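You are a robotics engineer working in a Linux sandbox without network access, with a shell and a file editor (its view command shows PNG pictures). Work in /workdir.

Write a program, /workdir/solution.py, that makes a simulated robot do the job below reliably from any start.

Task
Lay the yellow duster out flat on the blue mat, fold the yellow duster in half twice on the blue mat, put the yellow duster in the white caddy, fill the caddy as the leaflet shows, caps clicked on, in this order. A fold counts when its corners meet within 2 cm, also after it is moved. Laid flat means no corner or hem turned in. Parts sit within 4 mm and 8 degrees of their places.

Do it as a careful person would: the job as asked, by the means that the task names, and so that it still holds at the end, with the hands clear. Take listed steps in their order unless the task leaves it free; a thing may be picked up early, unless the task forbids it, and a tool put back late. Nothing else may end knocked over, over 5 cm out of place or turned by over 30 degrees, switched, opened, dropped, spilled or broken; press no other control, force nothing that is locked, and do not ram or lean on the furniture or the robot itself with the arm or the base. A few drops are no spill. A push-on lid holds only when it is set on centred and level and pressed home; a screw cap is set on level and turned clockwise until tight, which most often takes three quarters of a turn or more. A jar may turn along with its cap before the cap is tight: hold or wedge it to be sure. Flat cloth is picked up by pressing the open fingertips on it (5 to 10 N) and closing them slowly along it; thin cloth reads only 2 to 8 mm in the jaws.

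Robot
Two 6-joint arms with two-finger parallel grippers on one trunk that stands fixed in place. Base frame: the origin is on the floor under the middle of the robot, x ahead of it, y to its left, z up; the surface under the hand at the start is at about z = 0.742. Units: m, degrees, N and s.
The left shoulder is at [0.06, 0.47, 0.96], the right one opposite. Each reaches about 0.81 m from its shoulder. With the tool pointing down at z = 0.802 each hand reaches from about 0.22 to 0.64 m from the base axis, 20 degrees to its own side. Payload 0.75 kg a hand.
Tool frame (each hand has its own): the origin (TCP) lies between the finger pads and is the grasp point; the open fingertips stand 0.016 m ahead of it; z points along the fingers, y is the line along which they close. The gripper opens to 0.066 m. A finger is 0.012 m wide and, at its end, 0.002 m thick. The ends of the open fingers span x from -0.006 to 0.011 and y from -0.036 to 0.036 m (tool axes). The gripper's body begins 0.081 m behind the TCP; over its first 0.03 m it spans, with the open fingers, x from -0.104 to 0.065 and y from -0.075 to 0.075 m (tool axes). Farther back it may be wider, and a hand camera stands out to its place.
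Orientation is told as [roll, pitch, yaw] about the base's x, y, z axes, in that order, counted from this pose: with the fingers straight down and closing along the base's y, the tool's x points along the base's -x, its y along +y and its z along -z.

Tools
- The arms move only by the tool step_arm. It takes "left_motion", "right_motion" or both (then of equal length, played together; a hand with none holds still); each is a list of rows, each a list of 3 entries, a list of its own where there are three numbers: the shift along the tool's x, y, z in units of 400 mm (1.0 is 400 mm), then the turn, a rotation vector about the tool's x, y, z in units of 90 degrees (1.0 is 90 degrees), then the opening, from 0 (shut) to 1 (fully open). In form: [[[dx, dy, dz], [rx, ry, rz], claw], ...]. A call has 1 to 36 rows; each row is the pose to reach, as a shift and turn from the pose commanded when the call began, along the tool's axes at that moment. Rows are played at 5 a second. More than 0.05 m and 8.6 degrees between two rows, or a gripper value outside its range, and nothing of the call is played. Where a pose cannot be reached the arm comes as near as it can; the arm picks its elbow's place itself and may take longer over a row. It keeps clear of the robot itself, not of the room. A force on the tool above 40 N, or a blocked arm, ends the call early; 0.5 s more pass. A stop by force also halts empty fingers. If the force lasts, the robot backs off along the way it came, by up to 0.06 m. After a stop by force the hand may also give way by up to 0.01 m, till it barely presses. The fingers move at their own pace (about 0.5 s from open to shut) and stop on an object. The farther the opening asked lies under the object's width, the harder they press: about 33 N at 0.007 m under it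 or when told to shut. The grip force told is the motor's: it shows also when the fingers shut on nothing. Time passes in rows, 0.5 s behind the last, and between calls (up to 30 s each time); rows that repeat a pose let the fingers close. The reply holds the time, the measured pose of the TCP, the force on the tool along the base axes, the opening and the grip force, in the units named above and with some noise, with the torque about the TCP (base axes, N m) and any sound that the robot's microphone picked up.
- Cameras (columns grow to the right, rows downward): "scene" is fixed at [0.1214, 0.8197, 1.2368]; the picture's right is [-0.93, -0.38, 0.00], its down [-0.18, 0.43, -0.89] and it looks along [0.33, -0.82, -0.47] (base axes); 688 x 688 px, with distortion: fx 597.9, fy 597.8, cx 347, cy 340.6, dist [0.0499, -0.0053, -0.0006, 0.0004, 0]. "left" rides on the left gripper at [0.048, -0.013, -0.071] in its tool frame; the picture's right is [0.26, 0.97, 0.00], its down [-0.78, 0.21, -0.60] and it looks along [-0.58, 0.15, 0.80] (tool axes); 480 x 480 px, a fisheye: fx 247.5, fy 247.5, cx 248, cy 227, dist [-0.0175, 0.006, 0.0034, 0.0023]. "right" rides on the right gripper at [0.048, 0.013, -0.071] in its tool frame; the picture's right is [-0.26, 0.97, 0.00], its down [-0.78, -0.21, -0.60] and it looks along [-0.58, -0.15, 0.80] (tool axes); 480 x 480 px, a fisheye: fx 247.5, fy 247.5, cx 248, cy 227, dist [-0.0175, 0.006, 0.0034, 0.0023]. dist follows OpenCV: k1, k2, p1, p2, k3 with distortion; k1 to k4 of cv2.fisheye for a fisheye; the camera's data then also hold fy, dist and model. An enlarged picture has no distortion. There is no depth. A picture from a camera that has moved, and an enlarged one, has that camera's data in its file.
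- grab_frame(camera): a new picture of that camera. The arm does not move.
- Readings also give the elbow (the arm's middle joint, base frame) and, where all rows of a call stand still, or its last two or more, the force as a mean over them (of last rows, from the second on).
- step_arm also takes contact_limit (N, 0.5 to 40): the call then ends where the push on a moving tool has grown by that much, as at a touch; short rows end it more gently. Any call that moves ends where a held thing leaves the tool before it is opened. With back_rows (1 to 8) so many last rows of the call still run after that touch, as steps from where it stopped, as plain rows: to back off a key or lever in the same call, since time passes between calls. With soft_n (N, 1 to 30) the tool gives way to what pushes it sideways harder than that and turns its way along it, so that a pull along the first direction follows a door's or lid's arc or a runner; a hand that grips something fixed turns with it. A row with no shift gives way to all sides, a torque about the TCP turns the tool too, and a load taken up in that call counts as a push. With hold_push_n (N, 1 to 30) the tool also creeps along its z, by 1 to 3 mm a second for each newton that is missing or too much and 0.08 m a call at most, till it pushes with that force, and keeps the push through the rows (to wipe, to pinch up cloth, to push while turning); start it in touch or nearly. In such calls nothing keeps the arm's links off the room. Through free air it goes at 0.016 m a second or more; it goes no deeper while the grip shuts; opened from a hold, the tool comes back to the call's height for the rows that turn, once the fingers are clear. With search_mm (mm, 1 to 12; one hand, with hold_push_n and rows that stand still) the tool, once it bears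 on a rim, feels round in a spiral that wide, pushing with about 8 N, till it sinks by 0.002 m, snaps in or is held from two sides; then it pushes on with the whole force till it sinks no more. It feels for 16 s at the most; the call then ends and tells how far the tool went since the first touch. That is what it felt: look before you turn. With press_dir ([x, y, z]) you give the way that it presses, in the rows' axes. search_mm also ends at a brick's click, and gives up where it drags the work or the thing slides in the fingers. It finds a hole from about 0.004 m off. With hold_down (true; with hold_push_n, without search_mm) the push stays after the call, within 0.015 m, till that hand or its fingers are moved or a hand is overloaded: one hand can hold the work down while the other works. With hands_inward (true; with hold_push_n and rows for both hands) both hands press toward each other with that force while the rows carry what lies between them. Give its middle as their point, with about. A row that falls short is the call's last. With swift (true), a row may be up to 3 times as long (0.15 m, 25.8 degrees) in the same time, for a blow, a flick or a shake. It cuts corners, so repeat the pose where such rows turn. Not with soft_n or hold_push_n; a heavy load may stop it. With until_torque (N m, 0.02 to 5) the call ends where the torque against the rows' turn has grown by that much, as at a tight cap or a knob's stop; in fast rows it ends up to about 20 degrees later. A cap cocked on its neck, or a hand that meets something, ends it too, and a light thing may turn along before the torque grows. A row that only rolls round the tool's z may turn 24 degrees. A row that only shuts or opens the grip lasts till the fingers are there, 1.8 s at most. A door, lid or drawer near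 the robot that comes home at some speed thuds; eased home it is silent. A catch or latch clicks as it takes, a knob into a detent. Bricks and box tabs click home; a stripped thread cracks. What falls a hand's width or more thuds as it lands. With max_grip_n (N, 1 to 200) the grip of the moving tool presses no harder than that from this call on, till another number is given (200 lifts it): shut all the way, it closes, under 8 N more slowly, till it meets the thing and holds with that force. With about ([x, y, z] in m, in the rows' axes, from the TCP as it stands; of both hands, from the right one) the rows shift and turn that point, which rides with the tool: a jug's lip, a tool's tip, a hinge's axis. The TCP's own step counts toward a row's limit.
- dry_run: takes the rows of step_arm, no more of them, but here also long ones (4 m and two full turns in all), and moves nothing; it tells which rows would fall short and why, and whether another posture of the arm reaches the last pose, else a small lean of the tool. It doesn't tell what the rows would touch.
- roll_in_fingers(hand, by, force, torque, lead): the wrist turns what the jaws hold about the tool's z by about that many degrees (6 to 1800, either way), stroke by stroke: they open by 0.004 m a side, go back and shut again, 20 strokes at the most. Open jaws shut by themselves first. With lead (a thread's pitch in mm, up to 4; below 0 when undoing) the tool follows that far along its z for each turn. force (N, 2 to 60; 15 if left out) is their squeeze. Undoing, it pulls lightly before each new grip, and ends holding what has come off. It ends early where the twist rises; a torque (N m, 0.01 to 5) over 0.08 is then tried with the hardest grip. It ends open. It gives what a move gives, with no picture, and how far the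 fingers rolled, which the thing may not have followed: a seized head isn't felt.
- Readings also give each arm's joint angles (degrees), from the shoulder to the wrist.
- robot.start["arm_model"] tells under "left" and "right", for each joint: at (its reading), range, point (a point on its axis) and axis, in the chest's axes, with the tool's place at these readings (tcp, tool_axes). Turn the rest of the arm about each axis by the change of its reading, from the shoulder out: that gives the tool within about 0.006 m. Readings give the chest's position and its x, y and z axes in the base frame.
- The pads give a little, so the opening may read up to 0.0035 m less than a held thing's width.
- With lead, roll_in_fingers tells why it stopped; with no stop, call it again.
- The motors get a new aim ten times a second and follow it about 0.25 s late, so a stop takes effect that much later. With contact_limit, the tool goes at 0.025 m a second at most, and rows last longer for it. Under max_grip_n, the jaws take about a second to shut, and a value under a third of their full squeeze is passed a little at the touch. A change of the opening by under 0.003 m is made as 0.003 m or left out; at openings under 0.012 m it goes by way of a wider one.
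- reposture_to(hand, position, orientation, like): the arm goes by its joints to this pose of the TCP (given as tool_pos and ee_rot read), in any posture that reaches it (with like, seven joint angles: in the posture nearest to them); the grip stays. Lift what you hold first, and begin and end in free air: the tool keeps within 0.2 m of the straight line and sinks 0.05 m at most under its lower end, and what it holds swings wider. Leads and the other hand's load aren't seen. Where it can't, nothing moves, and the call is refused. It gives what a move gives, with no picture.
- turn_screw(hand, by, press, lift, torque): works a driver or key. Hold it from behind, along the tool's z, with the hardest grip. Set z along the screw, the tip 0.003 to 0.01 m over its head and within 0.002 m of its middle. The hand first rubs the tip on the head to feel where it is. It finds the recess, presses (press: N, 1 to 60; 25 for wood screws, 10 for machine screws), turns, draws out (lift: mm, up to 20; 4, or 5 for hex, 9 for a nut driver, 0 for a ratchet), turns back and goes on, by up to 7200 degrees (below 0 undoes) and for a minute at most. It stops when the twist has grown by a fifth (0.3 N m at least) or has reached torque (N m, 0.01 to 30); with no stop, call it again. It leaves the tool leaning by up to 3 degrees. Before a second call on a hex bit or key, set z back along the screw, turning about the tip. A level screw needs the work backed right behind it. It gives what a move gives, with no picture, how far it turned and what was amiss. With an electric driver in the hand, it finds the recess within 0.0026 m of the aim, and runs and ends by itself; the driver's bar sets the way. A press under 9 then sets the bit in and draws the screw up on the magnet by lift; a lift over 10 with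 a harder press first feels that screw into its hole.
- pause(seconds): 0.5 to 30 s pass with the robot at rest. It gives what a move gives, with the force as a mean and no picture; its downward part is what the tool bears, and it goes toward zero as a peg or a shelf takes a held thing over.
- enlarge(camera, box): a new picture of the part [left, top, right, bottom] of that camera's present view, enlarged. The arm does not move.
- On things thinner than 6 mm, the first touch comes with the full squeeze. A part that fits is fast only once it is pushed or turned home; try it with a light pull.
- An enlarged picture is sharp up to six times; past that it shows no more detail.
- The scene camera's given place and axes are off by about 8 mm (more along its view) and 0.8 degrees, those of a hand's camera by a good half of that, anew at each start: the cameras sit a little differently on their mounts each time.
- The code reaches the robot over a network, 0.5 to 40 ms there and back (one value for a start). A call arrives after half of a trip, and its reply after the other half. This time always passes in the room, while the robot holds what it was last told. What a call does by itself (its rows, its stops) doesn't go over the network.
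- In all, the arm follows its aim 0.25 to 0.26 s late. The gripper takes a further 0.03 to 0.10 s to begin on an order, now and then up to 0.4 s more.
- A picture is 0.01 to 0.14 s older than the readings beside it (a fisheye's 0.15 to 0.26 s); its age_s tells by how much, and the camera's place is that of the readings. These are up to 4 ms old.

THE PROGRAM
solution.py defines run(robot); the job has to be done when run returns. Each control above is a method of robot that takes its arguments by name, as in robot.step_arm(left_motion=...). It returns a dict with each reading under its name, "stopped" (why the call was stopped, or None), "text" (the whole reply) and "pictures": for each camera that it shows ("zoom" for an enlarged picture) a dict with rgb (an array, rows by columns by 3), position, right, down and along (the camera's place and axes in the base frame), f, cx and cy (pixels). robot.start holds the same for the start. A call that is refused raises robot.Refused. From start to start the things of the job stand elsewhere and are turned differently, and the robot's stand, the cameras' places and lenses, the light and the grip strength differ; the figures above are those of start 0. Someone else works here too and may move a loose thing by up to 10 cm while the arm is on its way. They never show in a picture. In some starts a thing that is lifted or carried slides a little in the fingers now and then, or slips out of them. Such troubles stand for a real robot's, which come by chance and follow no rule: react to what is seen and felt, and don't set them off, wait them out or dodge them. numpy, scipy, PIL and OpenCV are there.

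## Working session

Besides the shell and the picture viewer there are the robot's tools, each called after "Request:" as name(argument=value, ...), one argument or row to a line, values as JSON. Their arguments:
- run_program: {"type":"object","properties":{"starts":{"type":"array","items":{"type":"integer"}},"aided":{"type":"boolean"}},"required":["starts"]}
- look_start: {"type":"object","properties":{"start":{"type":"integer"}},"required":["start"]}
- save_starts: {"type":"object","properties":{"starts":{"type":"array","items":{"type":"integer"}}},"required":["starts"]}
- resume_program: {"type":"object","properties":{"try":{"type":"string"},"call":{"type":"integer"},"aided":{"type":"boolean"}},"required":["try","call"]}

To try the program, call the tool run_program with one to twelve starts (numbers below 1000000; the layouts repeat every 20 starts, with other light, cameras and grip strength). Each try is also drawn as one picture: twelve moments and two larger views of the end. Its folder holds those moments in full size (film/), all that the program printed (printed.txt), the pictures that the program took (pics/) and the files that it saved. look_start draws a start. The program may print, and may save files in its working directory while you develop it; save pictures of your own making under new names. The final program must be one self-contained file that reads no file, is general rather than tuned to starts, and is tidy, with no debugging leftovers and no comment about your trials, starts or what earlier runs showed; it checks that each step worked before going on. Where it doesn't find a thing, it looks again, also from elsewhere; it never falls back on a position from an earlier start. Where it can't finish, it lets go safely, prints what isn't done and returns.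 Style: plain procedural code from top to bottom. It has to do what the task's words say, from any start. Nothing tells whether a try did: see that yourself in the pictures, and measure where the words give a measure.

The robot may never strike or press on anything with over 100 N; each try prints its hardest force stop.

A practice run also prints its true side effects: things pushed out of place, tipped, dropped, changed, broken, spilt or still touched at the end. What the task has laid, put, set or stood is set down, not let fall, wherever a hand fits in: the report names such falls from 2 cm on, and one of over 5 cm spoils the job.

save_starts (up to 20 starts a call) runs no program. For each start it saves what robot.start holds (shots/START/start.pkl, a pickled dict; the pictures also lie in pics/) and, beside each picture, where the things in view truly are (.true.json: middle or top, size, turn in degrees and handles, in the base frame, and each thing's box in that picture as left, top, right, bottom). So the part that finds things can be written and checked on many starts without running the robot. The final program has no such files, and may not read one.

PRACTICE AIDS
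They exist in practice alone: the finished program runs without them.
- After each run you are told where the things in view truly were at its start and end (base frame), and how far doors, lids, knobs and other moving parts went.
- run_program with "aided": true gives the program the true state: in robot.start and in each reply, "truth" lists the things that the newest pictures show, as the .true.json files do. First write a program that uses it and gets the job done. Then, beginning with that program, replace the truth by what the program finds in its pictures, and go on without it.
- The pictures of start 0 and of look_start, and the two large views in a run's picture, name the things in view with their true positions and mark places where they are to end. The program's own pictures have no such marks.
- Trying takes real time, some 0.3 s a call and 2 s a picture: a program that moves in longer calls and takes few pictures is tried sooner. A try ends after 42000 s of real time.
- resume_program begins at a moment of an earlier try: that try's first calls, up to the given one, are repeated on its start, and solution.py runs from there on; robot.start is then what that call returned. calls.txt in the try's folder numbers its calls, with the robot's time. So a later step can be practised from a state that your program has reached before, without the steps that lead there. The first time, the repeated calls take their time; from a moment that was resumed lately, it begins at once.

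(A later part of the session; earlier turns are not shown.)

```bash
cd /workdir && cat src/g_clothsee.py src/h_clothdo.py
```

```text
# ---------------------------------------------------------------- seeing the duster

SIDE_LENGTH = 0.307
CELL = 0.0015
PLAN = np.stack([*np.meshgrid(np.arange(0.15, 0.87, CELL), np.arange(-0.6, 0.68, CELL), indexing="ij")], -1)


def cloth_mask(view):
    h, s, v = hsv(view)
    sure = tidy((h > 40) & (h < 62) & (s > 0.5) & (v > 25), 2)
    return tidy((h > 38) & (h < 90) & (s > 0.25) & grow(sure, 8))


def bare_mask(view):
    """Where the mat, the table or the caddy is seen."""
    h, s, v = hsv(view)
    return ((h > 150) & (h < 250) & (s > 0.15) & (v > 50) & ((h > 196) | (s < 0.4))) | ((s < 0.3) & (v > 100))


def footprint(views, heights):
    """The cells of the plan over which, at one of the heights, some camera sees the duster and none sees past it."""
    masks = [(cloth_mask(view), bare_mask(view)) for view in views]
    found = np.zeros(PLAN.shape[:2], bool)
    for z in heights:
        points = np.dstack([PLAN, np.full(PLAN.shape[:2], MAT_Z + z)])
        seen, past = np.zeros_like(found), np.zeros_like(found)
        for view, (cloth, bare) in zip(views, masks):
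            pixels = project(view, points)
            seen |= sample(cloth.astype(np.float32), pixels) > 0.5
            past |= sample((bare & ~cloth).astype(np.float32), pixels) > 0.5
        found |= seen & ~past
    labels, count = ndimage.label(tidy(found, 2))
    sizes = np.bincount(labels.ravel())[1:]
    return ndimage.binary_fill_holes(labels == 1 + sizes.argmax()) if count and sizes.max() * CELL ** 2 > 0.004 else None


def outline_of(cells, spacing=0.002):
    """Evenly spaced points round a footprint, anticlockwise."""
    contour = max(cv2.findContours(cells.astype(np.uint8), cv2.RETR_EXTERNAL, cv2.CHAIN_APPROX_NONE)[0], key=len)[:, 0]
    points = ndimage.gaussian_filter1d(PLAN[contour[:, 1], contour[:, 0]], 1.0, axis=0, mode="wrap")
    if cv2.contourArea(points.astype(np.float32), True) < 0:
        points = points[::-1]
    points = np.vstack([points, points[:1]])
    along = np.r_[0, np.cumsum(norm(np.diff(points, axis=0)))]
    marks = np.arange(0, along[-1], spacing)
    return np.c_[np.interp(marks, along, points[:, 0]), np.interp(marks, along, points[:, 1])]


def cross(a, b):
    return a[..., 0] * b[..., 1] - a[..., 1] * b[..., 0]


def inner_angles(outline, span):
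    ahead, behind = np.roll(outline, -span, 0) - outline, np.roll(outline, span, 0) - outline
    return np.degrees(np.arctan2(cross(ahead, behind), (ahead * behind).sum(1))) % 360


def straight_run(points):
    """How far a string of points goes on straight from its first."""
    for count in range(8, len(points), 2):
        if np.abs(cross(points[:count] - points[0], unit(points[count] - points[0]))).max() > 0.003 + 0.00004 * count:
            break
    return norm(points[count] - points[0])


def outline_tips(outline):
    """The outline's convex vertices: place, inward direction, angle, bluntness and the lengths of their sides."""
    angles = inner_angles(outline, 10)
    found = []
    for i in np.flatnonzero((angles < 140) & (angles == ndimage.minimum_filter1d(angles, 21, mode="wrap"))):
        ahead = np.roll(outline, -i, 0)
        behind = np.roll(ahead[::-1], 1, 0)
        a, b = unit(ahead[13] - ahead[3]), unit(behind[13] - behind[3])
        angle = np.degrees(np.arctan2(cross(a, b), a @ b))
        meeting = ahead[3] + a * cross(behind[3] - ahead[3], b) / (cross(a, b) + 1e-9)
        found.append(dict(at=outline[i], inward=unit(unit(ahead[12] - ahead[0]) + unit(behind[12] - behind[0])), angle=angle,
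                          blunt=min(norm(outline - meeting).min(), 0.03), index=i,
                          sides=(straight_run(ahead[:180]), straight_run(behind[:180]))))
    return found


def survey_pose(hand, centre, height=1.13):
    heading = bearing(hand, centre)
    out = min(0.46, norm(centre[:2] - S["shoulder"][hand][:2]) - 0.13)
    return at_height(S["shoulder"][hand][:2] + out * direction(heading), height), facing(heading, 8), JAW


def box_round(centre, half, top=MAT_Z):
    return np.array([[centre[0] + a * half, centre[1] + b * half, z] for a in (-1, 0, 1) for b in (-1, 0, 1) for z in (MAT_Z, top)])


def quad_of(outline):
    """The four corners of a roughly rectangular outline, anticlockwise, and those of the least rectangle round it."""
    box = cv2.boxPoints(cv2.minAreaRect((outline * 1000).astype(np.float32))).astype(float) / 1000
    box = box if cross(box[1] - box[0], box[2] - box[1]) > 0 else box[::-1]
    outward = unit(box - np.roll(box, 1, 0)) + unit(box - np.roll(box, -1, 0))
    return np.array([sharpened(outline, i) for i in (outline @ outward.T).argmax(0)]), box


def sharpened(outline, index):
    """Where the two sides of a rounded vertex meet."""
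    ahead = np.roll(outline, -index, 0)
    behind = np.roll(ahead[::-1], 1, 0)
    (p, a), (q, b) = [(side[5:12].mean(0), unit(side[14:22].mean(0) - side[5:12].mean(0))) for side in (ahead, behind)]
    shift = p + a * cross(q - p, b) / (cross(a, b) + 1e-9) - outline[index]
    return outline[index] + shift * min(1, 0.008 / norm(shift))


def describe_cloth(views, heights=(0.002, 0.012, 0.024)):
    cells = footprint(views, heights)
    if cells is None:
        return None
    outline = outline_of(cells)
    corners, box = quad_of(outline)
    return dict(views=views, cells=cells, outline=outline, tips=outline_tips(outline), centre=PLAN[cells].mean(0),
                area=cells.sum() * CELL ** 2, corners=corners, box=box)


def survey(centre, half=0.25):
    """Look down on the duster with all three cameras."""
    travel({hand: survey_pose(hand, centre) for hand in HANDS}, hold=1)
    views = [look(camera, box_round(centre, half)) for camera in HANDS]
    look("scene", box_round(centre, half))  #DBG
    return describe_cloth(views)


# ---------------------------------------------------------------- handling the duster

V = dict(grip=None, turn=0, short=0.0)  #DBG


def tips_at(xy, z, R, opening):
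    return tcp_for(at_height(xy, z), R), R, opening


def yaw_of(R):
    """The heading of a tool, apart from its lean."""
    axis = np.cross(R[:, 2], -UP)
    upright = rotvec(unit(axis) * np.arccos(np.clip(-R[2, 2], -1, 1))) @ R
    return angle_of(-upright[:, 0])


def pinch_options(hand, xy, ridge, opening, strict=1.0, wish=None, low=(0, 0)):
    """Poses for a pinch at xy whose ridge runs about along a heading, as (cost, pose), the cheapest first.

    The fingers catch best when they lean. The finger on the side that low points to is set lower by so many degrees."""
    options, room = [], obstacles()
    toward = bearing(hand, xy)
    for off in np.r_[-90:270:15, -7.5, 7.5]:
        heading = toward + wrap(ridge + off - toward)
        roll = np.radians(np.dot(low, direction(heading - 90)))
        least = least_tilt(hand, [at_height(xy, MAT_Z + 0.01), at_height(xy, MAT_Z + 0.06)], heading, margin=0.006)
        for tilt in [] if least is None else sorted({max(least, tilt) for tilt in (0, 12, 18, 24, 27, 30, 36, 42)}):
            lift = 0.0055 * np.sin(np.radians(tilt)) + opening / 2 * abs(roll) - 0.001
            goal = tips_at(xy, MAT_Z + lift, rotvec(roll * at_height(direction(heading), 0)) @ facing(heading, tilt), opening)
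            clear = min(gap(hand_balls(*raised(goal, z)), room) for z in (0, 0.04))
            if clear > 0.004 and reachable(hand, *goal[:2]):
                cost = strict * (wrap(off, 180) / 25) ** 2 + ((tilt - 18) / (40 if tilt > 18 else 14)) ** 2 + max(0, 1 - clear / 0.02)
                options.append((cost + (wrap(heading - (toward if wish is None else wish)) / 90) ** 2, goal))
    return sorted(options, key=lambda option: option[0])


def corner_options(hand, at, inward, inset=0.022, strict=1.0, wish=None, wider=0.0):
    """The fingers straddle the corner and fold it along its bisector, from which it springs flat again."""
    return pinch_options(hand, at + inset * inward, angle_of(inward), 2 * inset - 0.004 + wider, strict, wish)


def pair_poses(options):
    """The cheapest pair of a left and a right option that keeps the arms apart, as (cost, poses), or None."""
    balls = {hand: [arm_balls(hand, *goal) for _, goal in options[hand][:60]] for hand in HANDS}
    pairs = sorted((options["left"][i][0] + options["right"][j][0], i, j)
                   for i in range(len(balls["left"])) for j in range(len(balls["right"])))
    for cost, i, j in pairs:
        if gap(balls["left"][i], balls["right"][j]) > 0.016:
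            return cost, {"left": options["left"][i][1], "right": options["right"][j][1]}
    return None


def nip(goals):
    """From just above, press the fingertips down and draw them together."""
    hands = list(goals)
    settle(hands, 0.002, 1)
    f0 = {h: S['reply'][h + '_force'][2] for h in hands}  #DBG
    if not move({h: pressed(h, goal, 6) for h, goal in goals.items()}, step=0.008):
        f1 = {h: S['reply'][h + '_force'][2] for h in hands}; t0 = S['reply']['t']  #DBG
        for _ in range(3):
            set_jaws({h: 0.0 for h in hands}, hold=1, max_grip_n=V['grip'])
            dbg('pinched', round(S['reply']['t'] - t0, 1), *[(h[0], round(f1[h] - f0[h], 1), width(h), S['reply'][h + '_grip_force']) for h in hands])  #DBG
            if all(width(h) < 0.0008 or S["reply"][h + "_grip_force"] > 0.7 * V['grip'] for h in hands):
                break


def pinch(goals, order=None):
    """Pinch up the duster, with all hands at once or in an order. Tells whether every hand has cloth."""
    travel({h: [raised(goal, 0.05), raised(goal, 0.02), raised(goal, 0.011)] for h, goal in goals.items()})
    for hands in [[h] for h in order] if order else [list(goals)]:
        nip({h: goals[h] for h in hands})
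        missed = [h for h in hands if not has_cloth(h)]
        if missed:
            move({h: (goals[h][0] + 0.02 * UP,) for h in missed}, step=0.02)
            set_jaws({h: goals[h][2] for h in missed})
            move({h: raised(goals[h], 0.011) for h in missed}, step=0.02)
            nip({h: goals[h] for h in missed})
    if all(has_cloth(h) for h in goals):
        move({h: (goal[0] + 0.025 * UP,) for h, goal in goals.items()}, step=0.02)
    dbg('lifted', *[(h[0], width(h), S['reply'][h + '_grip_force']) for h in goals])  #DBG
    return all(has_cloth(h) for h in goals)


def has_cloth(hand):
    return 0.0008 < width(hand) < 0.02


def let_go(hands, opening=0.045):
    """Open the fingers and lift them off."""
    set_jaws({h: opening for h in hands})
    move({h: (S["aim"][h][0] - 0.02 * S["aim"][h][1][:, 2] + 0.035 * UP,) for h in hands}, step=0.03)


def holding(hand, xy, height, yaw, lean=10, swing=0.0):
    """A pose with the shut fingertips at xy, so high over the mat, leaning as nearly so far as the reach allows.

    It leans away from the shoulder, or with swing that much more toward the tool's own heading."""
    toward = bearing(hand, xy) + swing * wrap(yaw - bearing(hand, xy), 180)
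    steepest = None
    for tilt in sorted(np.arange(0, 66, 2.5), key=lambda tilt: abs(tilt - lean)):
        goal = tips_at(xy, MAT_Z + height, facing(toward, tilt, np.clip(wrap(yaw - toward), -150, 150)), 0.0)
        body = hand_balls(goal[0], goal[1], 0.045)
        if steepest is None or (body[:, 2] - body[:, 3])[body[:, 3] > 0.02].min() > MAT_Z + 0.006:
            if reachable(hand, goal[0], goal[1], 0.008):
                return goal
            steepest = goal if steepest is None or goal[1][2, 2] > steepest[1][2, 2] else steepest
    if swing > 0:
        return holding(hand, xy, height, yaw, lean, swing - 0.25)
    if norm(xy - S["shoulder"][hand][:2]) < 0.5:
        steepest = tips_at(xy, MAT_Z + height, facing(toward, 0, np.clip(wrap(yaw - toward), -150, 150)), 0.0)
    p = pulled_in(hand, steepest[0], steepest[1], 0)
    if norm(p - steepest[0]) > 0.004: dbg('short', hand, np.round(xy, 3), round(height, 3), norm(p - steepest[0]).round(3))  #DBG
    return p, steepest[1], 0.0


def carry(ways, step=0.04, **options):
    """Take the fingertips through waypoints (xy, height, yaw), leaning the hands apart as far as needed."""
    for lean, swing in ((10, 0), (20, 0), (30, 0), (30, 1), (35, 1), (40, 1), (40, 0.5), (45, 1)):
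        poses = {hand: [holding(hand, *point, lean, swing) for point in way] for hand, way in ways.items()}
        if way_gap(poses) > 0.015:
            break
    if lean > 10: dbg('lean', lean, swing, way_gap(poses).round(3))  #DBG
    return move(poses, step=step, **options)


def grip_of(hand):
    """Where the fingertips are meant to be, and the tool's heading."""
    p, R, _ = S["aim"][hand]
    return (p + R @ TIP)[:2], yaw_of(R)


def line_ways(marks):
    """Waypoints for two hands that hold a line.

    A mark is the line's middle, height, heading (right to left) and length, and how far the hands turn toward each other."""
    (left, left_yaw), (right, right_yaw) = grip_of("left"), grip_of("right")
    first = angle_of(left - right)
    return {hand: [(np.asarray(middle) + SIDE[hand] * span / 2 * direction(heading), height, yaw + wrap(heading - first) - SIDE[hand] * turn)
                   for middle, height, heading, span, turn in marks] for hand, yaw in zip(HANDS, (left_yaw, right_yaw))}


def hang_up(middle, height, heading, slack=0.0, turn=0):
    """Lift the held line, turn it and take it to a place."""
    left, right = grip_of("left")[0], grip_of("right")[0]
    start, first = (left + right) / 2, angle_of(left - right)
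    return carry(line_ways([(start + t * (middle - start), h * height, first + t * wrap(heading - first), norm(left - right) - slack, t * turn)
                            for t, h in ((0, 0.4), (0.15, 0.75), (0.4, 1), (0.7, 1), (1, 1))]))


def held_span():
    return norm(grip_of("left")[0] - grip_of("right")[0])


def work_centre():
    """Where the middle of the flat duster is to lie: on the mat, and in reach of both hands."""
    slack = MAT_HALF - SIDE_LENGTH / 2 - 0.02
    return S["mat"][:2] + np.clip([0.45, 0.0] - S["mat"][:2], -slack, slack)


def drag_out(hand):
    """Let the duster hang from one hand, then draw it down along the mat's diagonal."""
    side, centre = SIDE[hand], work_centre()
    start = np.array([max(centre[0] - 0.17, S["mat"][0] - 0.2), centre[1] - side * 0.16])
    for reach in np.arange(0.16, 0.0, -0.02):
        end = centre + [0.15, side * reach]
        if room_gap(holding(hand, end, 0.02, bearing(hand, end))) > 0.03:
            break
    here, yaw = grip_of(hand)
    other = {OTHER[hand]: [rest_pose(OTHER[hand])] * 3}
    move({hand: [holding(hand, here, h, yaw + t * wrap(bearing(hand, here) - yaw), 35 * t) for h, t in ((0.15, 0.2), (0.3, 0.6), (0.5, 1))], **other})
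    move({hand: holding(hand, start, 0.44, bearing(hand, start), 35)}, hold=2)
    points = [(start + t * (end - start), h) for t, h in ((0.4, 0.24), (0.85, 0.05), (1, 0.022))]
    carry({hand: [(xy, h, bearing(hand, xy)) for xy, h in points]})
    let_go([hand])


def stretch(most):
    """Draw the hands apart till the duster is taut between them. Returns their distance then."""
    def apart(by, **options):
        return move({h: (S["aim"][h][0] + [0, SIDE[h] * by / 2, 0],) for h in HANDS}, **options)

    apart(0.016, step=0.004)
    if most > held_span() and apart(most - held_span(), step=0.005, contact_limit=5):
        dbg('taut', held_span(), *[(width(h), S['reply'][h + '_force']) for h in HANDS])  #DBG
        for hand in HANDS:
            find_track(hand)
        return held_span() - 0.006
    return held_span()


def lay_down(start, end, height, span, turn=0):
    """Draw the hanging duster down from start to end, the held line across the way and clear of what stands about."""
    left, right = grip_of("left")[0], grip_of("right")[0]
    heading = angle_of(left - right)
    aside = 0.5 * np.sign(S["mat"][1] - end[1] - 0.01) * direction(heading)
    for slack in np.arange(0, max(0.001, span - 0.28), 0.02):
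        marks = [(start + t * (end - start) + t * slack * aside, max(0.022, h * height), heading, span - min(1, 1.3 * t) * slack, turn * t ** 4)
                 for t, h in ((0.05, 0.88), (0.45, 0.46), (0.86, 0.11), (1, 0))]
        ways = line_ways(marks)
        if min(room_gap(holding(hand, *point)) for hand in HANDS for point in ways[hand][2:]) > 0.025:
            break
    carry(ways, step=0.035)
    dbg('laid', round(slack, 2), *[(width(h), (miss(h) * 1000).round(1).tolist()) for h in HANDS])  #DBG
    let_go(HANDS)


def spread_away():
    """Lift the duster by two points and lay it down away from the robot."""
    centre = work_centre()
    near = np.array([max(0.27, centre[0] - 0.21), centre[1]])
    hang_up(near, 0.33, 90, 0.02)
    span = stretch(0.39)
    lay_down(near, centre + [0.15 if span < 0.33 else 0.12, 0], 0.33, span)


def spread_toward():
    """Lift the duster by its near corners and lay it down toward the robot."""
    centre = work_centre()
    far = np.array([min(centre[0] + 0.21, 0.69), centre[1]])
    span = SIDE_LENGTH - V['inset'] * 2 ** 0.5 - V['slack']
    hang_up(far, 0.32, 90, held_span() - span, V['turn'])
    lay_down(far, centre - [span / 2, 0], 0.32, span, -V['turn'])
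```

```bash
cd /workdir && cat src/i_unfold.py src/j_fold.py dev/e6.py
```

```text
# ---------------------------------------------------------------- laying the duster out


def best_single(cloth, hands):
    """The hand and pose with which to take the duster by its likeliest corner, or None."""
    choices = []
    for tip in cloth["tips"]:
        for hand in hands:
            for cost, goal in corner_options(hand, tip["at"], tip["inward"], strict=0.3)[:1]:
                choices.append((tip["corner"] - 0.05 * cost, hand, goal))
    return max(choices, key=lambda choice: choice[0])[1:] if choices else None


def best_pair(cloth):
    """Poses with which to take the duster by the two tips that promise to open it best, and the tips; or None."""
    pairs = []
    for left in cloth["tips"]:
        for right in cloth["tips"]:
            line = left["at"] - right["at"]
            if norm(line) > 0.15 and abs(wrap(angle_of(line) - 90)) < 110:
                pairs.append((promise(cloth, left, right), wrap(angle_of(line) - 90), left, right))
    best = None
    for worth, skew, left, right in sorted(pairs, key=lambda pair: -pair[0]):
        if best is not None and worth < best[0]:
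            break
        found = pair_poses({h: corner_options(h, tip["at"], tip["inward"], strict=0.1 + 0.9 * (tip["blunt"] < 0.004), wish=skew - SIDE[h] * 35)
                            for h, tip in zip(HANDS, (left, right))})
        if found and (best is None or worth - 0.02 * found[0] > best[0]):
            best = worth - 0.02 * found[0], found[1], (left, right)
    return best and best[1:]


def look_at_heap(centre):
    views = [look("scene", box_round(centre, 0.2, 0.82))]
    for shift in ([0.06, 0.05], [0.0, -0.12]):
        p = at_height(centre + shift, 1.02)
        travel({"left": (p, facing(bearing("left", p)), JAW)}, hold=1)
        views.insert(0, look("left", box_round(centre, 0.16)))
    return describe_cloth(views)


# ---------------------------------------------------------------- folding the duster and putting it away


def by_nearness(corners):
    """Near left, near right, far left and far right corner."""
    turns = [np.roll(corners, -i, 0) for i in range(4)]
    near_left, near_right, far_right, far_left = max(turns, key=lambda c: unit(c[2] + c[3] - c[0] - c[1])[0])
    return {"left": near_left, "right": near_right}, {"left": far_left, "right": far_right}


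def near_corner_poses(cloth, inset, wider=0.0):
    near, far = by_nearness(cloth["corners"])
    inward = {h: unit(unit(far[h] - near[h]) + unit(near[OTHER[h]] - near[h])) for h in HANDS}
    found = pair_poses({h: corner_options(h, near[h], inward[h], inset, 3, None, wider) for h in HANDS})
    return found and found[1]


def first_fold(cloth):
    """Lift the duster by the middles of its sides, so that it falls in half, and lay it down lengthwise."""
    near, far = by_nearness(cloth["corners"])
    middles = {h: (near[h] + far[h]) / 2 for h in HANDS}
    across = unit(middles["left"] - middles["right"])
    outer = "right" if S["mat"][0] < 0.54 or S["mat"][1] < 0.05 else "left"
    side, S["ridge"] = SIDE[outer], outer
    found = pair_poses({h: pinch_options(h, middles[h] - SIDE[h] * 0.013 * across, angle_of(across), V['mid'], 20, side * 90) for h in HANDS})
    if not found or not pinch(found[1]):
        return False
    x = S["mat"][0] - MAT_HALF[0] + 0.015 + SIDE_LENGTH / 2
    end = np.array([x, S["mat"][1] + np.clip(side * 0.085 - S["mat"][1], 0.025 - MAT_HALF[1], MAT_HALF[1] - 0.025)])
    start = end - [max(0, x - 0.48), side * 0.19]
    span = held_span()
    hang_up(start, 0.17, 90 - side * 90)
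    tcloth('hang')  #DBG
    lay_down(start, end, 0.17, span)
    return True


def hem_at(hand, near, out):
    """Where the duster ends, on the line through a point, as a hand that hovers there sees it."""
    view = look(hand, box_round(near, 0.035))
    line = near + np.arange(0.03, -0.03, -0.0005)[:, None] * out
    seen = sample(cloth_mask(view).astype(np.float32), project(view, np.c_[line, np.full(len(line), MAT_Z + 0.001)])[None])[0]
    return line[np.argmax(seen > 0.5)]


def second_fold(cloth):
    """Lift the strip by its middle, so that it falls in half, and lay it down toward the robot."""
    near, far = by_nearness(cloth["corners"])
    closed, loose = S["ridge"], OTHER[S["ridge"]]
    middles = {h: (near[h] + far[h]) / 2 for h in HANDS}
    out = unit(middles[loose] - middles[closed])
    goal = pinch_options(loose, middles[loose] - (0.015 + V['back']) * out, angle_of(out), V['m_open'], 20)[0][1]
    goal = (goal[0] + at_height(V['back'] * out, 0), *goal[1:]); dbg('push', yaw_of(goal[1]), goal[1][2, 2])
    hover = raised((goal[0] - at_height(0.01 * out, 0), *goal[1:]), 0.05)
    travel({loose: hover}, hold=1)
    edge = hem_at(loose, middles[loose], out); dbg('edge', edge, middles[loose]); tcloth()
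    if V['back']:
        move({loose: raised(goal, 0.012)}, step=0.02); settle([loose], 0.002, 1)
        down = pressed(loose, raised(goal, 0.002), 2)
        move({loose: down}, step=0.008)
        move({loose: (down[0] - at_height(V['back'] * out, 0),)}, step=0.005); dbg('dragged', miss(loose))
        move({loose: [(S['aim'][loose][0] + 0.02 * UP,), hover]}, step=0.02, hold=1)
        edge = hem_at(loose, middles[loose], out); dbg('edge', edge); tcloth()
    found = pair_poses({closed: pinch_options(closed, middles[closed] + V['c_in'] * out, angle_of(out), V['c_open'], 20),
                        loose: [o for o in pinch_options(loose, edge - V['m_in'] * out, angle_of(out), V['m_open'], 20) if -o[1][1][2, 2] < 0.92]})
    dbg('poses', *[(round(np.degrees(np.arccos(-g[1][2, 2]))), round(yaw_of(g[1]))) for g in found[1].values()])  #DBG
    if not pinch(found[1], V['order'] and [closed, loose][::V['order']]):
        return False
    move({h: (S['aim'][h][0] + 0.025 * UP,) for h in HANDS}, step=0.02, hold=1); look(loose, box_round(middles[loose], 0.06)); tcloth('both')  #DBG
    span = held_span() - V['slack2']
    middle = (grip_of("left")[0] + grip_of("right")[0]) / 2
    end = np.array([max(S["mat"][0] - MAT_HALF[0] + 0.028, 0.32), cloth["centre"][1]])
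    start = end + [V['drag'], 0]
    carry(line_ways([(middle, 0.11, 90, span, 0), ((middle + start) / 2, 0.17, 90, span, 0), (start, 0.17, 90, span, 0)]), step=0.025, hold=2)
    look('scene', box_round(start, 0.12, 0.95)); tcloth('hang')  #DBG
    carry(line_ways([(start + t * (end - start), h, 90, span, 0) for t, h in ((0.08, 0.145), (0.35, 0.10), (0.6, 0.055), (0.8, 0.03), (1, 0.022))]), step=0.025, hold=1)
    look('scene', box_round(end + [0.07, 0], 0.12, 0.85)); tcloth('down')  #DBG
    let_go(HANDS)
    return True


def put_away(cloth, stack):
    """Take the folded duster up by its four corners and lay it in the tray."""
    corners, centre = cloth["corners"], cloth["centre"]
    travel({"left": rest_pose("left")})
    at = corners[norm(corners - stack).argmin()]
    options = corner_options("right", at, unit(centre - at), V['inset3'], 3, None, JAW - 2 * V['inset3'] + 0.004)
    dbg('poses', *[(round(np.degrees(np.arccos(-g[1][2, 2]))), round(yaw_of(g[1]))) for _, g in options[:1]])  #DBG
    if not options or not pinch({"right": options[0][1]}):
        return False
    tcloth('lifted')  #DBG
    here, yaw = grip_of("right")
    turn = wrap(S["caddy"][2] + 45 - angle_of(at - centre), 90)
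    out, tray = direction(angle_of(at - centre) + turn), caddy_point([0, 0])
    start, end = tray - (norm(at - centre) + 0.003) * out, tray + norm(here - centre) * out
    length = norm(end - start)
    carry({"right": [(here + 0.4 * (centre - here), 0.5 * length, yaw), (centre, length + 0.06, yaw), (start, length + 0.06, yaw + turn)]}, hold=2)
    tcloth('over'); look('scene', box_round(start, 0.15, 1.0))  #DBG
    carry({"right": [(start + t * (end - start), max(0.03, h * length), yaw + turn) for t, h in ((0, 1.08), (0.15, 0.85), (0.6, 0.42), (1, 0))]}, step=0.025)
    let_go(["right"])
    return True
def oracle(cloth):
    C=true_corners()
    for t in cloth['tips']:
        d=norm(C[:,:2]-t['at']); t['which']=d.argmin(); t['corner']=float(d.min()<0.022)*(1-8*d.min())+0.1*np.exp(-((t['angle']-80)/40)**2)
def promise(cloth,a,b):
    d=norm(a['at']-b['at']); k=(a['which']-b['which'])%4
    if min(a['corner'],b['corner'])>0.5 and k: return a['corner']*b['corner']*(0.5 if k==2 else 1)
    return (a['corner']+0.3)*(b['corner']+0.3)*min(d/0.3,1.2)*0.5
def marks(goals): return [g[0]+g[1]@TIP for g in goals.values()]
def gaps():
    C=true_corners(); return np.round([norm(C[i]-C[j])*1000 for i,j in ((0,1),(1,2),(2,3),(3,0),(0,2),(1,3))]).tolist()
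def body(robot):
    k=start_no()//100
    V.update(grip=[15,20][k//6%2],turn=[45,0,45][k%3],inset=[0.017,0.022][k%2],slack=[0.008,0.016][k//2%2],mid=0.045,second='two' if k%4==3 else 'hang',
             skew=[0,0,35,0][k%4],roll=[4,2,4,0][k%4],outside=0.006,put=['edge','stack','closed'][k%3])
    begin(robot); calibrate(); true_parts(); checkpoint('cal'); m=S['mat']; dbg(V)
    centre=m[:2]+[-0.135,0.34]
    for attempt in range(2):
        cloth=look_at_heap(centre); oracle(cloth)
        hand,goal=best_single(cloth,['left']); snap(cloth,marks({hand:goal}),'heap')
        if pinch({hand:goal}): break
        let_go([hand])
    drag_out(hand)
    flat=False; finals=0
    for i in range(8):
        cloth=survey(work_centre()); oracle(cloth); checkpoint('s%d'%i); op=truth('yellow duster')['lies_open']
        dbg('area',round(cloth['area']/0.09,3),op,gaps())
        flat=op>[0.95,0.95,0.92,0.88,0.88][min(finals,4)] and min(gaps())>[292,292,285,270,270][min(finals,4)]
        if flat or i==7: break
        near=by_nearness(cloth['corners'])[0]
        clean=all(norm(true_corners()[:,:2]-c).min()<0.012 for c in near.values()) and abs(norm(near['left']-near['right'])-0.30)<0.025 and op>0.7
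        goals=near_corner_poses(cloth,V['inset'],0.004*(i%3)) if clean else None
        if not goals: clean=False; goals=(best_pair(cloth) or [None])[0]
        snap(cloth,marks(goals) if goals else (),'final' if clean else 'pair')
        if goals is None:
            hand,goal=best_single(cloth,HANDS); travel({OTHER[hand]:rest_pose(OTHER[hand])}); pinch({hand:goal}); drag_out(hand); continue
        if not pinch(goals): let_go(HANDS); continue
        if clean: spread_toward(); finals+=1
        else: spread_away()
    snap(cloth,(),'flat' if flat else 'end')
    if not flat: return
    def attempt(step,tag,*a):
        nonlocal cloth
        for _ in range(2):
            ok=step(cloth,*a)
            if not ok: let_go(HANDS)
            cloth=survey(work_centre()); snap(cloth,(),tag+str(ok)); dbg(tag,ok,gaps()); checkpoint(tag)
            if ok: return True
    if not attempt(first_fold,'FOLD1') or not attempt(second_fold,'FOLD2'): return
    if not put_away(cloth,true_corners().mean(0)[:2]): let_go(['right']); return
    c=S['caddy'][:2]; travel({'right':survey_pose('right',c,1.05)},hold=1)
    snap(describe_cloth([look('right',box_round(c,0.2))]),(),'caddy'); dbg('CADDY',gaps())
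```

```bash
cd /workdir && cat src/k_partsee.py dev/devtools.py dev/e9.py build.py
```

```text
# ---------------------------------------------------------------- seeing the parts

GRAIN = 0.00025


def part_table(name):
    """Signed distance to a part's surface, by height along its axis (from -0.04) and distance from the axis."""
    if name not in S["tables"]:
        heights, radii = np.array(SHAPES[name]).T / 1000
        z, r = np.meshgrid(np.arange(-0.04, 0.16, GRAIN), np.arange(0, 0.06, GRAIN), indexing="ij")
        inside = r < np.interp(z, heights, radii, left=-1, right=-1)
        S["tables"][name] = GRAIN * np.where(inside, 0.5 - ndimage.distance_transform_edt(inside), ndimage.distance_transform_edt(~inside) - 0.5)
    return S["tables"][name]


def off_part(name, place, points):
    """Signed distance from points to a part whose place is its foot and its axis."""
    along = (points - place[0]) @ place[1]
    across = norm(points - place[0] - along[..., None] * place[1])
    beyond = np.hypot(np.maximum(0, np.abs(along - 0.06) - 0.1), np.maximum(0, across - 0.06))
    return ndimage.map_coordinates(part_table(name), [(along + 0.04) / GRAIN, across / GRAIN], order=1, mode="nearest") + beyond


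def middle_of(name, place):
    return place[0] + place[1] * PARTS[name][1] / 2


def off_outline(name, place, eye, directions):
    """By how much rays pass a part; below zero where they go through it."""
    depth, reach = directions @ (middle_of(name, place) - eye), PARTS[name][1] / 2 + 0.01
    for count in (25, 9):
        depths = depth[:, None] + np.linspace(-reach, reach, count)
        offs = off_part(name, place, eye + directions[:, None] * depths[..., None])
        depth, reach = depths[np.arange(len(depth)), offs.argmin(1)], 2 * reach / (count - 1)
    return offs.min(1)


def on_label(name, place, eye, directions):
    """Tells which rays pass a part at the height of its label, whose edges are no outline."""
    bands, lean = COLOURS[name][1:], directions @ place[1]
    height = ((eye - place[0]) @ place[1] - lean * (directions @ (eye - place[0]))) / (1.0001 - lean ** 2)
    return (len(bands) > 1) & (bands[0][1] - 6 < 1000 * height) & (1000 * height < bands[-1][0] + 6)


def colour_mask(view, colour):
    if colour not in view:
        h, s, v = hsv(view)
        view[colour] = {"teal": (h > 162) & (h < 194) & (s > 0.38) & (v > 22), "orange": (h > 20) & (h < 39.5) & (s > 0.62) & (v > 35),
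                        "red": ((h < 17) | (h > 340)) & (s > 0.36) & (v > 18), "dark": (v < 62) & (s < 0.36),
                        "plain": ((s < 0.3) & (v > 66)) | ((h > 200) & (h < 245) & (s > 0.25) & (v > 40))}[colour]
    return view[colour]


def outline_rays(view, mask):
    """Rays to the points where a mask borders on the table, the mat or the caddy."""
    contours = [c[:, 0] for c in cv2.findContours(tidy(mask).astype(np.uint8), cv2.RETR_LIST, cv2.CHAIN_APPROX_NONE)[0] if len(c) > 12]
    if not contours:
        return np.zeros((0, 3))
    points = np.vstack(contours)
    gy, gx = np.gradient(cv2.GaussianBlur(mask.astype(np.float32), (0, 0), 2))
    outward = -unit(np.c_[gx[points[:, 1], points[:, 0]], gy[points[:, 1], points[:, 0]]])
    steps = np.arange(-3, 4.1, 0.5)
    lines = points[:, None] + outward[:, None] * steps[:, None]
    profile = sample(view["rgb"].astype(np.float32), lines)
    change = profile[:, -2:].mean(1) - profile[:, :2].mean(1)
    share = np.clip(((profile - profile[:, :2].mean(1, keepdims=True)) * change[:, None]).sum(2) / (norm(change)[:, None] ** 2 + 1e-6), 0, 1)
    keep = sample(colour_mask(view, "plain").astype(np.float32), lines[:, -2:]).min(1) > 0.6
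    return rays(view, (points + outward * (steps[-1] + 0.25 - share.sum(1) * 0.5)[:, None])[keep])


def rings_of(name, place, count=24):
    """Points round a part at each step of its shape."""
    a = unit(np.cross(place[1], [0.3, 0.9, 0.1] if abs(place[1][2]) > 0.5 else UP))
    around = np.outer(np.cos(np.arange(count) * 2 * np.pi / count), a) + np.outer(np.sin(np.arange(count) * 2 * np.pi / count), np.cross(place[1], a))
    return np.array([place[0] + z / 1000 * place[1] + r / 1000 * around for z, r in SHAPES[name]])


def in_well(name, place):
    """Tells whether a part's foot is down in its well."""
    return name in WELLS and "caddy" in S and norm((place[0] - well_floor(name))[:2]) < 0.012 and place[0][2] < RIM_Z - 0.002


def drawn(view, name, place):
    """A picture of a part: 2 where it shows its colour, 1 elsewhere on it, 0 beside it."""
    sunk = 1000 * (RIM_Z - place[0][2]) if in_well(name, place) else 0
    image = np.zeros(view["rgb"].shape[:2], np.uint8)
    rings = np.round(np.clip(project(view, rings_of(name, place)), -2000, 2000)).astype(np.int32)
    heights = np.array(SHAPES[name])[:, 0]
    for i in np.argsort(-np.abs((heights[1:] + heights[:-1]) / 2000 - (view["p"] - place[0]) @ place[1])):
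        coloured = any(max(low, sunk - 3) <= heights[i] and heights[i + 1] <= high for low, high in COLOURS[name][1:])
        cv2.fillConvexPoly(image, cv2.convexHull(rings[i:i + 2].reshape(-1, 2)), 1 + coloured)
    return image


def fit_part(name, views, place, spread, gate=0.008, axes=np.eye(3)):
    """Fit a part's place to its outline. Its middle shifts along and turns about the axes, within about so much each.

    Returns the place, and the share of its coloured skin that is seen where it should be."""
    edges = []
    for view in views:
        mask = colour_mask(view, COLOURS[name][0])
        if name == "blower":
            mask = mask | (colour_mask(view, "dark") & ~grow(finger_mask(view), 4 + int(view["f"] / 60)))
        found = thin_out(outline_rays(view, mask), 1500)
        if in_well(name, place):
            at_rim = view["p"] + found * ((RIM_Z - view["p"][2]) / found[:, 2:])
            found = found[norm(at_rim[:, :2] - well_floor(name)[:2]) > WELLS[name][1] + 0.003]
        if len(found):
            offs = np.abs(off_outline(name, place, view["p"], found))
            rivals = [np.abs(off_outline(other, there, view["p"], found)) for other, there in S["parts"].items()
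                      if other != name and COLOURS[other][0] == COLOURS[name][0]]
            edges.append((view["p"], thin_out(found[offs < np.min(rivals + [np.full(len(offs), gate)], axis=0)], 160)))
    edges = [(eye, found, np.where(on_label(name, place, eye, found), -0.0007, -1)) for eye, found in edges if len(found) > 5]
    spread = np.array(spread, float)

    def placed(x):
        axis = rotvec(axes @ np.radians(x[3:] * spread[3:])) @ place[1]
        return middle_of(name, place) + axes @ (x[:3] * spread[:3]) - axis * PARTS[name][1] / 2, axis

    def errors(x, scale):
        e = np.concatenate([np.maximum(off_outline(name, placed(x), eye, found), least) for eye, found, least in edges])
        return np.r_[np.sign(e) * np.sqrt(np.log1p((e / scale) ** 2)), 2 * x]

    x = np.zeros(6)
    for scale in (gate / 2, 0.0012, 0.0005) if edges else ():
        x = least_squares(errors, x, args=(scale,), max_nfev=8, ftol=1e-3).x
    return placed(x), skin_share(name, views, placed(x))


def skin_share(name, views, place):
    """Of the part's coloured skin that is not hidden, the share that shows its colour."""
    right = wrong = 0.0
    for view in views:
        skin = ~grow(drawn(view, name, place) < 2, 2)
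        for other, there in S["parts"].items():
            if other != name and norm(middle_of(other, there) - view["p"]) < norm(middle_of(name, place) - view["p"]):
                skin &= drawn(view, other, there) == 0
        right += (skin & colour_mask(view, COLOURS[name][0])).sum() / (skin.sum() + 20)
        wrong += (skin & colour_mask(view, "plain")).sum() / (skin.sum() + 20)
    return (right + 0.01) / (right + wrong + 0.02)


def ground_at(xy):
    """The height of what a thing stands on there."""
    return MAT_Z if (np.abs(xy[:2] - S["mat"][:2]) < MAT_HALF).all() else TABLE_Z


def locate_parts(views, names):
    """Search the table for parts, and enter those that are found."""
    plan = PLAN[::2, ::2]
    levels = np.arange(0.006, 0.08, 0.008)
    pixels = [[project(view, np.dstack([plan, np.full(plan.shape[:2], TABLE_Z + z)])) for view in views] for z in levels]
    for name in sorted(names, key=lambda name: -PARTS[name][0] * PARTS[name][1]):
        colour, *bands = COLOURS[name]
        signs = []
        for view in views:
            taken = [drawn(view, other, place) for other, place in S["parts"].items() if other != name]
            free = ~grow(np.any(taken, axis=0), 1) if taken else True
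            signs.append(((colour_mask(view, colour) - 0.7 * colour_mask(view, "plain")) * free).astype(np.float32))
        score = np.mean([sample(sign, at) for z, level in zip(levels, pixels) if any(a + 3 < 1000 * z < b - 2 for a, b in bands)
                         for sign, at in zip(signs, level)], axis=0)
        score = cv2.GaussianBlur(score, (0, 0), 1.5)
        xy = plan[np.unravel_index(score.argmax(), score.shape)]
        place, share = fit_part(name, views, (at_height(xy, ground_at(xy)), UP), (0.005, 0.005, 0, 0, 0, 0))
        dbg('located', name, round(float(score.max()), 2), round(share, 2), off_truth(name, place))  #DBG
        if (score.max() > 0.2 and share > 0.8) or (score.max() > 0.33 and share > 0.55):
            S["parts"][name] = place
        else:
            S["parts"].pop(name, None)


def viewpoint(hand, target, distance, swing=0.0):
    """A pose from which the hand looks at a point from about so far, and from one side if it swings."""
    for tilt in np.arange(20, 56, 5):
        R = facing(bearing(hand, target) + swing * (60 - tilt) / 40, tilt)
        p = target - distance * R[:, 2]
        p = at_height(p, max(p[2], 0.9))
        if reachable(hand, p, R, 0.01):
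            return p, R, JAW
    R = facing(bearing(hand, target), 10)
    return pulled_in(hand, at_height(target, max(target[2] + distance, 0.9)), R), R, JAW


def search_parts(names):
    """Look for parts where they were last, and then all over the table. Tells whether all were found."""
    for spot in [S["last seen"][name] for name in names if name in S["last seen"]][:1] + list(S["mat"][:2] + np.array([[0.11, 0.33], [0.03, 0.05], [-0.08, 0.36], [0.2, 0.36], [0.05, -0.28], [-0.1, -0.05]])):
        hand = "left" if spot[1] > min(S["mat"][1] - 0.08, 0) else "right"
        views, box = [], box_round(spot, 0.19, 0.83)
        for swing in (-55, 55):
            travel({hand: viewpoint(hand, at_height(spot, TABLE_Z), 0.27, swing), OTHER[hand]: rest_pose(OTHER[hand])}, hold=1)
            views.append(look(hand, box))
        locate_parts(views + [look("scene", box)], [name for name in names if name not in S["parts"]])
        if all(name in S["parts"] for name in names):
            return True
    return False


# ---------------------------------------------------------------- seeing the caddy

WELLS = {"bottle": (0.0785, 0.0191), "tube": (0.030, 0.0163), "brush": (-0.015, 0.0123), "blower": (-0.071, 0.0243)}      # across, radius
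WELL_ROW = 0.147                         # from the middle of the tray
TRAY_HALF = 0.102
RIM_Z, FLOOR_Z = 0.770, 0.745


def well_floor(name):
    return at_height(caddy_point([WELL_ROW, WELLS[name][0]]), FLOOR_Z)


def rim_points(wells):
    """Points along the rims of some wells, and the directions across them, in the caddy's plan."""
    ring = direction(np.arange(0, 360, 10)).T
    return np.vstack([[WELL_ROW, WELLS[name][0]] + WELLS[name][1] * ring for name in wells]), np.tile(ring, (len(wells), 1))


def brightness(view):
    """How bright the white things are; not a number on all else."""
    grey = cv2.GaussianBlur(view["rgb"].astype(np.float32), (0, 0), 0.7).min(2) * np.float32(np.mean(S["gain"].get(view["camera"], 1)))
    return np.where(hsv(view)[1] < 0.35, grey, np.float32("nan"))


def fit_caddy(views, caddy, wells, steps):
    """Fit the caddy's place, turn and rim height to the bright rims of its wells. Returns these, and how much the rims stand out.

    Each step is a spacing, and how many times it is tried to each side in place, in turn and in height."""
    points, across = rim_points(wells)
    lines = np.array([points + o * across for o in (-0.002, 0, 0.002)])
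    pivot = points.mean(0)
    images = [brightness(view) for view in views]
    best = np.r_[caddy[:2] + turn_z(caddy[2])[:2, :2] @ pivot, caddy[2:], RIM_Z][:4]
    for step, *counts in steps:
        shifts = np.stack(np.meshgrid(*[np.arange(-count, count + 1) for count in counts[:1] + counts]), -1).reshape(-1, 4)
        tries = best + step * shifts * [1, 1, 1000, 1]
        places = np.array([np.dstack([t[:2] + (lines - pivot) @ turn_z(t[2])[:2, :2].T, np.full(lines.shape[:2], t[3])]) for t in tries])
        scores = np.zeros(len(tries))
        for view, image in zip(views, images):
            seen = sample(image, project(view, places.reshape(3 * len(tries), -1, 3))).reshape(len(tries), 3, -1)
            scores += np.nan_to_num(np.clip(seen[:, 1] - np.fmax(seen[:, 0], seen[:, 2]), -8, 30)).mean(1) / len(views)
        pick = (scores - 0.3 * ((tries[:, 3] - RIM_Z) / 0.002) ** 2).argmax()
        best = tries[pick]
    return np.r_[best[:2] - turn_z(best[2])[:2, :2] @ pivot, best[2:]], scores[pick]


def locate_caddy(views):
    """Search the table for the caddy. Returns its place and turn, or None."""
    ridges = 0
    for view in views:
        flat = sample(np.nan_to_num(brightness(view)), project(view, np.dstack([PLAN, np.full(PLAN.shape[:2], RIM_Z)])))
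        ridges = ridges + np.minimum(cv2.morphologyEx(flat, cv2.MORPH_TOPHAT, disc(3)), 25)
    ridges = cv2.GaussianBlur(ridges, (0, 0), 1) - cv2.GaussianBlur(ridges, (0, 0), 5)
    walls = [(TRAY_HALF + 0.002) * side + np.outer(np.linspace(-0.1, 0.1, 30), side[::-1]) for side in direction(np.arange(0, 360, 90)).T]
    rims, found = np.vstack([rim_points(WELLS)[0]] + walls), []
    for turn in np.arange(-30, 31, 1.0):
        stencil = np.zeros((281, 281), np.float32)
        np.add.at(stencil, tuple(np.round(rims @ turn_z(turn)[:2, :2].T / CELL + 140).astype(int).T), 1)
        score = cv2.filter2D(ridges, -1, stencil, borderType=cv2.BORDER_CONSTANT)
        found.append((score.max(), *PLAN[np.unravel_index(score.argmax(), score.shape)], turn))
    dbg('caddy', (max(found)[1:] - np.r_[S['mat'] + [-.047, -.335, 0]]).round(4), round(max(found)[0] / np.median([f[0] for f in found]), 2))  #DBG
    return np.array(max(found)[1:]) if max(found)[0] > 2.5 * np.median([guess[0] for guess in found]) else None


def shift_caddy(caddy):
    """Enter a new place of the caddy. What stands in it goes along."""
    for name in S["stowed"]:
        foot, axis = S["parts"][name]
        S["parts"][name] = at_height(caddy, 0) + turn_z(caddy[2] - S["caddy"][2]) @ (foot - at_height(S["caddy"], 0)), axis
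    S["caddy"] = caddy[:3]


def find_caddy():
    """Look for the caddy to the right of the mat."""
    spot = S["caddy"][:2] if "caddy" in S else S["mat"][:2] - [0, MAT_HALF[1] + 0.12]
    for shift in ([0, 0], [0.1, 0], [0, -0.1], [-0.05, 0.15]):
        views = []
        for swing in (-25, 25):
            travel({"right": viewpoint("right", at_height(spot + shift, RIM_Z), 0.27, swing), "left": rest_pose("left")}, hold=1)
            views.append(look("right", box_round(spot + shift, 0.22, RIM_Z)))
        caddy = locate_caddy(views)
        if caddy is not None:
            return shift_caddy(caddy)
    raise GiveUp("the caddy was not found")

# ================= development only =================
import os, pickle, time, json, traceback
np.set_printoptions(precision=4, suppress=True, linewidth=170)
DEV = dict(log=[], t0=time.time(), n=0)
def dbg(*a):
    with open('dbg.txt', 'a') as f:
        print('[%d %.0fs]' % (DEV['n'], S['reply']['t'] if 'reply' in S else 0), *a, file=f)
def start_no():
    return int(os.getcwd().split('start')[-1].split('_')[0])
class Spy:
    def __init__(s, robot): s.r = robot; s.start = robot.start; s.Refused = robot.Refused
    def __getattr__(s, name):
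        def call(**kw):
            r = getattr(s.r, name)(**kw)
            DEV['n'] += 1
            if r.get('truth'): DEV['truth'] = {**DEV.get('truth', {}), **{t['name'] + ('2' if t['name'] == 'white caddy' and 'centre' in t else ''): t for t in r['truth']}}
            e = {k: v for k, v in r.items() if k not in ('pictures',)}
            e.update(n=DEV['n'], wall=time.time() - DEV['t0'], call=name, kw=kw, aim=dict(S.get('aim', {})), command=dict(S.get('command', {})))
            DEV['log'].append(e)
            if r.get('stopped'): dbg('STOP', r['stopped'])
            for k in r:
                if 'sound' in k or 'heard' in k: dbg('SOUND', k, r[k])
            return r
        return call
def truth(name): return DEV['truth'][name]
_look = look
def look(camera, around=None):
    v = _look(camera, around)
    v['n'] = DEV['n']
    DEV['log'][-1]['view'] = {k: x for k, x in v.items() if k != 'rgb'}
    DEV['log'][-1]['view']['_live'] = v if 'mat' not in S else None
    return v
def state(): return {k: v for k, v in S.items() if k not in ('robot', 'tables')}
def checkpoint(name):
    pickle.dump((DEV['n'], state()), open('ck_%s.pkl' % name, 'wb')); dbg('CHECKPOINT', name, DEV['n'])
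def restore(robot, path):
    n, st = pickle.load(open(path, 'rb')); S.clear(); S.update(st); S['robot'] = robot; DEV['n'] = n; S.setdefault('adrift', set()); S['tables'] = {}
def dev_run(robot, body):
    spy = Spy(robot)
    DEV['truth'] = {t['name'] + ('2' if t['name'] == 'white caddy' and 'centre' in t else ''): t for t in robot.start.get('truth') or []}
    try: body(spy)
    except Exception:
        dbg(traceback.format_exc()); print(traceback.format_exc().strip().split("\n")[-1])
    finally:
        for e in DEV['log']:
            if 'view' in e:
                live = e['view'].pop('_live')
                if live is not None: e['view'].update(p=live['p'], R=live['R'])
        dbg('wall', round(time.time() - DEV['t0']))
        pickle.dump((DEV['log'], state()), open('log.pkl', 'wb'))
def to_mine(p):
    t = truth('blue mat')['top']; p = np.array(p, float)
    return (p - [t[0], t[1], 0]) @ turn_z(S['mat'][2]).T + [S['mat'][0], S['mat'][1], 0]
def true_corners(): return to_mine(truth('yellow duster')['own_corners'])
def tcloth(tag=''):
    d = truth('yellow duster'); dbg(tag, 'open', d['lies_open'], 'top', d['top_z'], true_corners().round(3).tolist())
def load_run(name):
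    import glob
    d = glob.glob('/workdir/runs/' + name)[0]
    log, st = pickle.load(open(d + '/log.pkl', 'rb')); S.clear(); S.update(st); S.setdefault('adrift', set()); S['tables'] = {}
    files = [f for f in sorted(glob.glob(d + '/pics/*.png'), key=lambda f: int(os.path.basename(f).split('_')[0])) if not os.path.basename(f).startswith('000')]
    es = [e for e in log if 'view' in e]
    files = files[len(files) - len(es):] if len(files) > len(es) else files
    for e, f in zip(es, files): e['view']['file'] = f; e['view']['truth'] = e.get('truth')
    return log, [e['view'] for e in es]
def img(v):
    if 'rgb' not in v: v['rgb'] = cv2.imread(v['file'])[..., ::-1].copy()
    return v
def grid(ims, cols, out='/workdir/v/a.png'):
    h = max(i.shape[0] for i in ims); w = max(i.shape[1] for i in ims)
    ims = [np.pad(i, ((0, h - i.shape[0]), (0, w - i.shape[1]), (0, 0))) for i in ims]
    while len(ims) % cols: ims.append(ims[0] * 0)
    cv2.imwrite(out, np.vstack([np.hstack(ims[i:i + cols]) for i in range(0, len(ims), cols)])[..., ::-1])
def true_parts():
    for n, t in [('bottle', 'screen mist bottle'), ('tube', 'swab tube'), ('brush', 'lens brush'), ('blower', 'air blower'), ('bottle cap', 'bottle cap'), ('tube cap', 'tube cap')]:
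        if t in DEV['truth']: S['parts'][n] = (at_height(to_mine(truth(t)['centre']), 0.74), UP)
    m = truth('blue mat')['top']; S['caddy'] = np.r_[to_mine([m[0] - .047, m[1] - .335, 0])[:2], S['mat'][2]]
def plan_image(cloth, marks=(), half=0.25, n=330, centre=None):
    c = cloth['centre'] if centre is None else centre
    xs = c[0] + np.linspace(half, -half, n); ys = c[1] + np.linspace(half, -half, n)
    P = np.stack([*np.meshgrid(xs, ys, indexing='ij'), np.full((n, n), MAT_Z)], -1)
    ims = [sample(v['rgb'], project(v, P)) for v in cloth['views'][:2]]
    im = np.ascontiguousarray(np.where((ims[0].max(2) < 0.6 * ims[-1].max(2))[..., None], ims[-1], ims[0]))
    px = lambda p: (int(round((c[1] + half - p[1]) / (2 * half) * (n - 1))), int(round((c[0] + half - p[0]) / (2 * half) * (n - 1))))
    for p in cloth['outline'][::3]: cv2.circle(im, px(p), 0, (255, 0, 0), -1)
    for i, t in enumerate(cloth['tips']): cv2.putText(im, str(i), px(t['at'] - 0.015 * t['inward'] + [-.005, .005]), 0, 0.4, (255, 255, 255), 1)
    for p in cloth.get('true', []): cv2.circle(im, px(p), 4, (255, 0, 255) if p[2] > 0.752 else (0, 0, 0), 1)
    for p in marks: cv2.drawMarker(im, px(p), (0, 255, 0), cv2.MARKER_CROSS, 9, 2)
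    return im
def snap(cloth, marks=(), tag=''):
    if 'yellow duster' in DEV.get('truth', {}) and DEV['log'][-1].get('truth') is not None:
        cloth['true'] = true_corners(); cloth['open'] = truth('yellow duster')['lies_open']
    im = plan_image(cloth, marks)
    cv2.putText(im, '%d n%d %s open %s' % (start_no(), DEV['n'], tag, cloth.get('open')), (3, 12), 0, 0.42, (255, 255, 255), 1)
    cv2.imwrite('snap_%04d.png' % DEV['n'], im[..., ::-1])
    pickle.dump({**{k: x for k, x in cloth.items() if k not in ('views', 'cells')}, 'tag': tag, 'marks': marks,
                 'views': [v['n'] for v in cloth['views']]}, open('cloth_%04d.pkl' % DEV['n'], 'wb'))

TN = {'bottle': 'screen mist bottle', 'tube': 'swab tube', 'brush': 'lens brush', 'blower': 'air blower', 'bottle cap': 'bottle cap', 'tube cap': 'tube cap'}
def off_truth(name, place):
    t = DEV.get('truth', {}).get(TN[name])
    if not t or 'blue mat' not in DEV['truth']: return ''
    return 'err %s tilt %.1f/%s' % (((middle_of(name, place) - to_mine(t['centre'])) * 1000).round(1).tolist(), np.degrees(np.arccos(min(1, place[1][2]))), t.get('tilt'))
def load_truth(log):
    DEV['truth'] = {}
    for l in log:
        for t in l.get('truth') or []: DEV['truth'].setdefault(t['name'] + ('2' if t['name'] == 'white caddy' and 'centre' in t else ''), t)
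def true_off(name):
    T = DEV.get('truth', {}); t = T.get(TN[name])
    if not t: return ''
    if name in CAP_ON:
        b = CAP_ON[name][0]; ref = np.array(T[TN[b]]['centre']) + [0, 0, CAP_ON[name][1] - PARTS[b][1] / 2 + PARTS[name][1] / 2]
    else:
        if 'white caddy' not in T: return ''
        ref = np.array(T['white caddy']['top']) + [WELL_ROW, WELLS[name][0], PARTS[name][1] / 2]
    return ((np.array(t['centre']) - ref) * 1000).round(1).tolist(), t.get('tilt')
_fixed = fixed_balls
def fixed_balls():
    c = np.array(DEV['heap']); return np.vstack([_fixed(), [[c[0] + a, c[1] + b, 0.755, 0.045] for a in (-.04, .03) for b in (-.04, .04)]])
def body(robot):
    DEV['heap'] = None
    begin(robot); views = calibrate(); DEV['heap'] = truth('yellow duster')['centre']
    find_caddy()
    search_parts(list(SHAPES)); checkpoint('found')
    fill_caddy()
    travel({h: rest_pose(h) for h in HANDS}); look('scene', box_round(caddy_point([WELL_ROW, 0]), 0.1, 0.86))
import sys, glob
# build.py [experiment.py]: concatenates src/*.py (+ devtools + experiment) into solution.py
code=''.join(open(f).read() for f in sorted(glob.glob('/workdir/src/*.py')))
lib=code+open('/workdir/dev/devtools.py').read()
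open('/workdir/dev/sol.py','w').write(lib)
if len(sys.argv)>1: code=lib+'\n'+open(sys.argv[1]).read()+'\ndef run(robot):\n    dev_run(robot, body)\n'
else:
    import re
    code=re.sub(r'(?m)^.*#DBG\n','',code).rstrip()+'\n'
compile(code,'solution.py','exec')
open('/workdir/solution.py','w').write(code)
```

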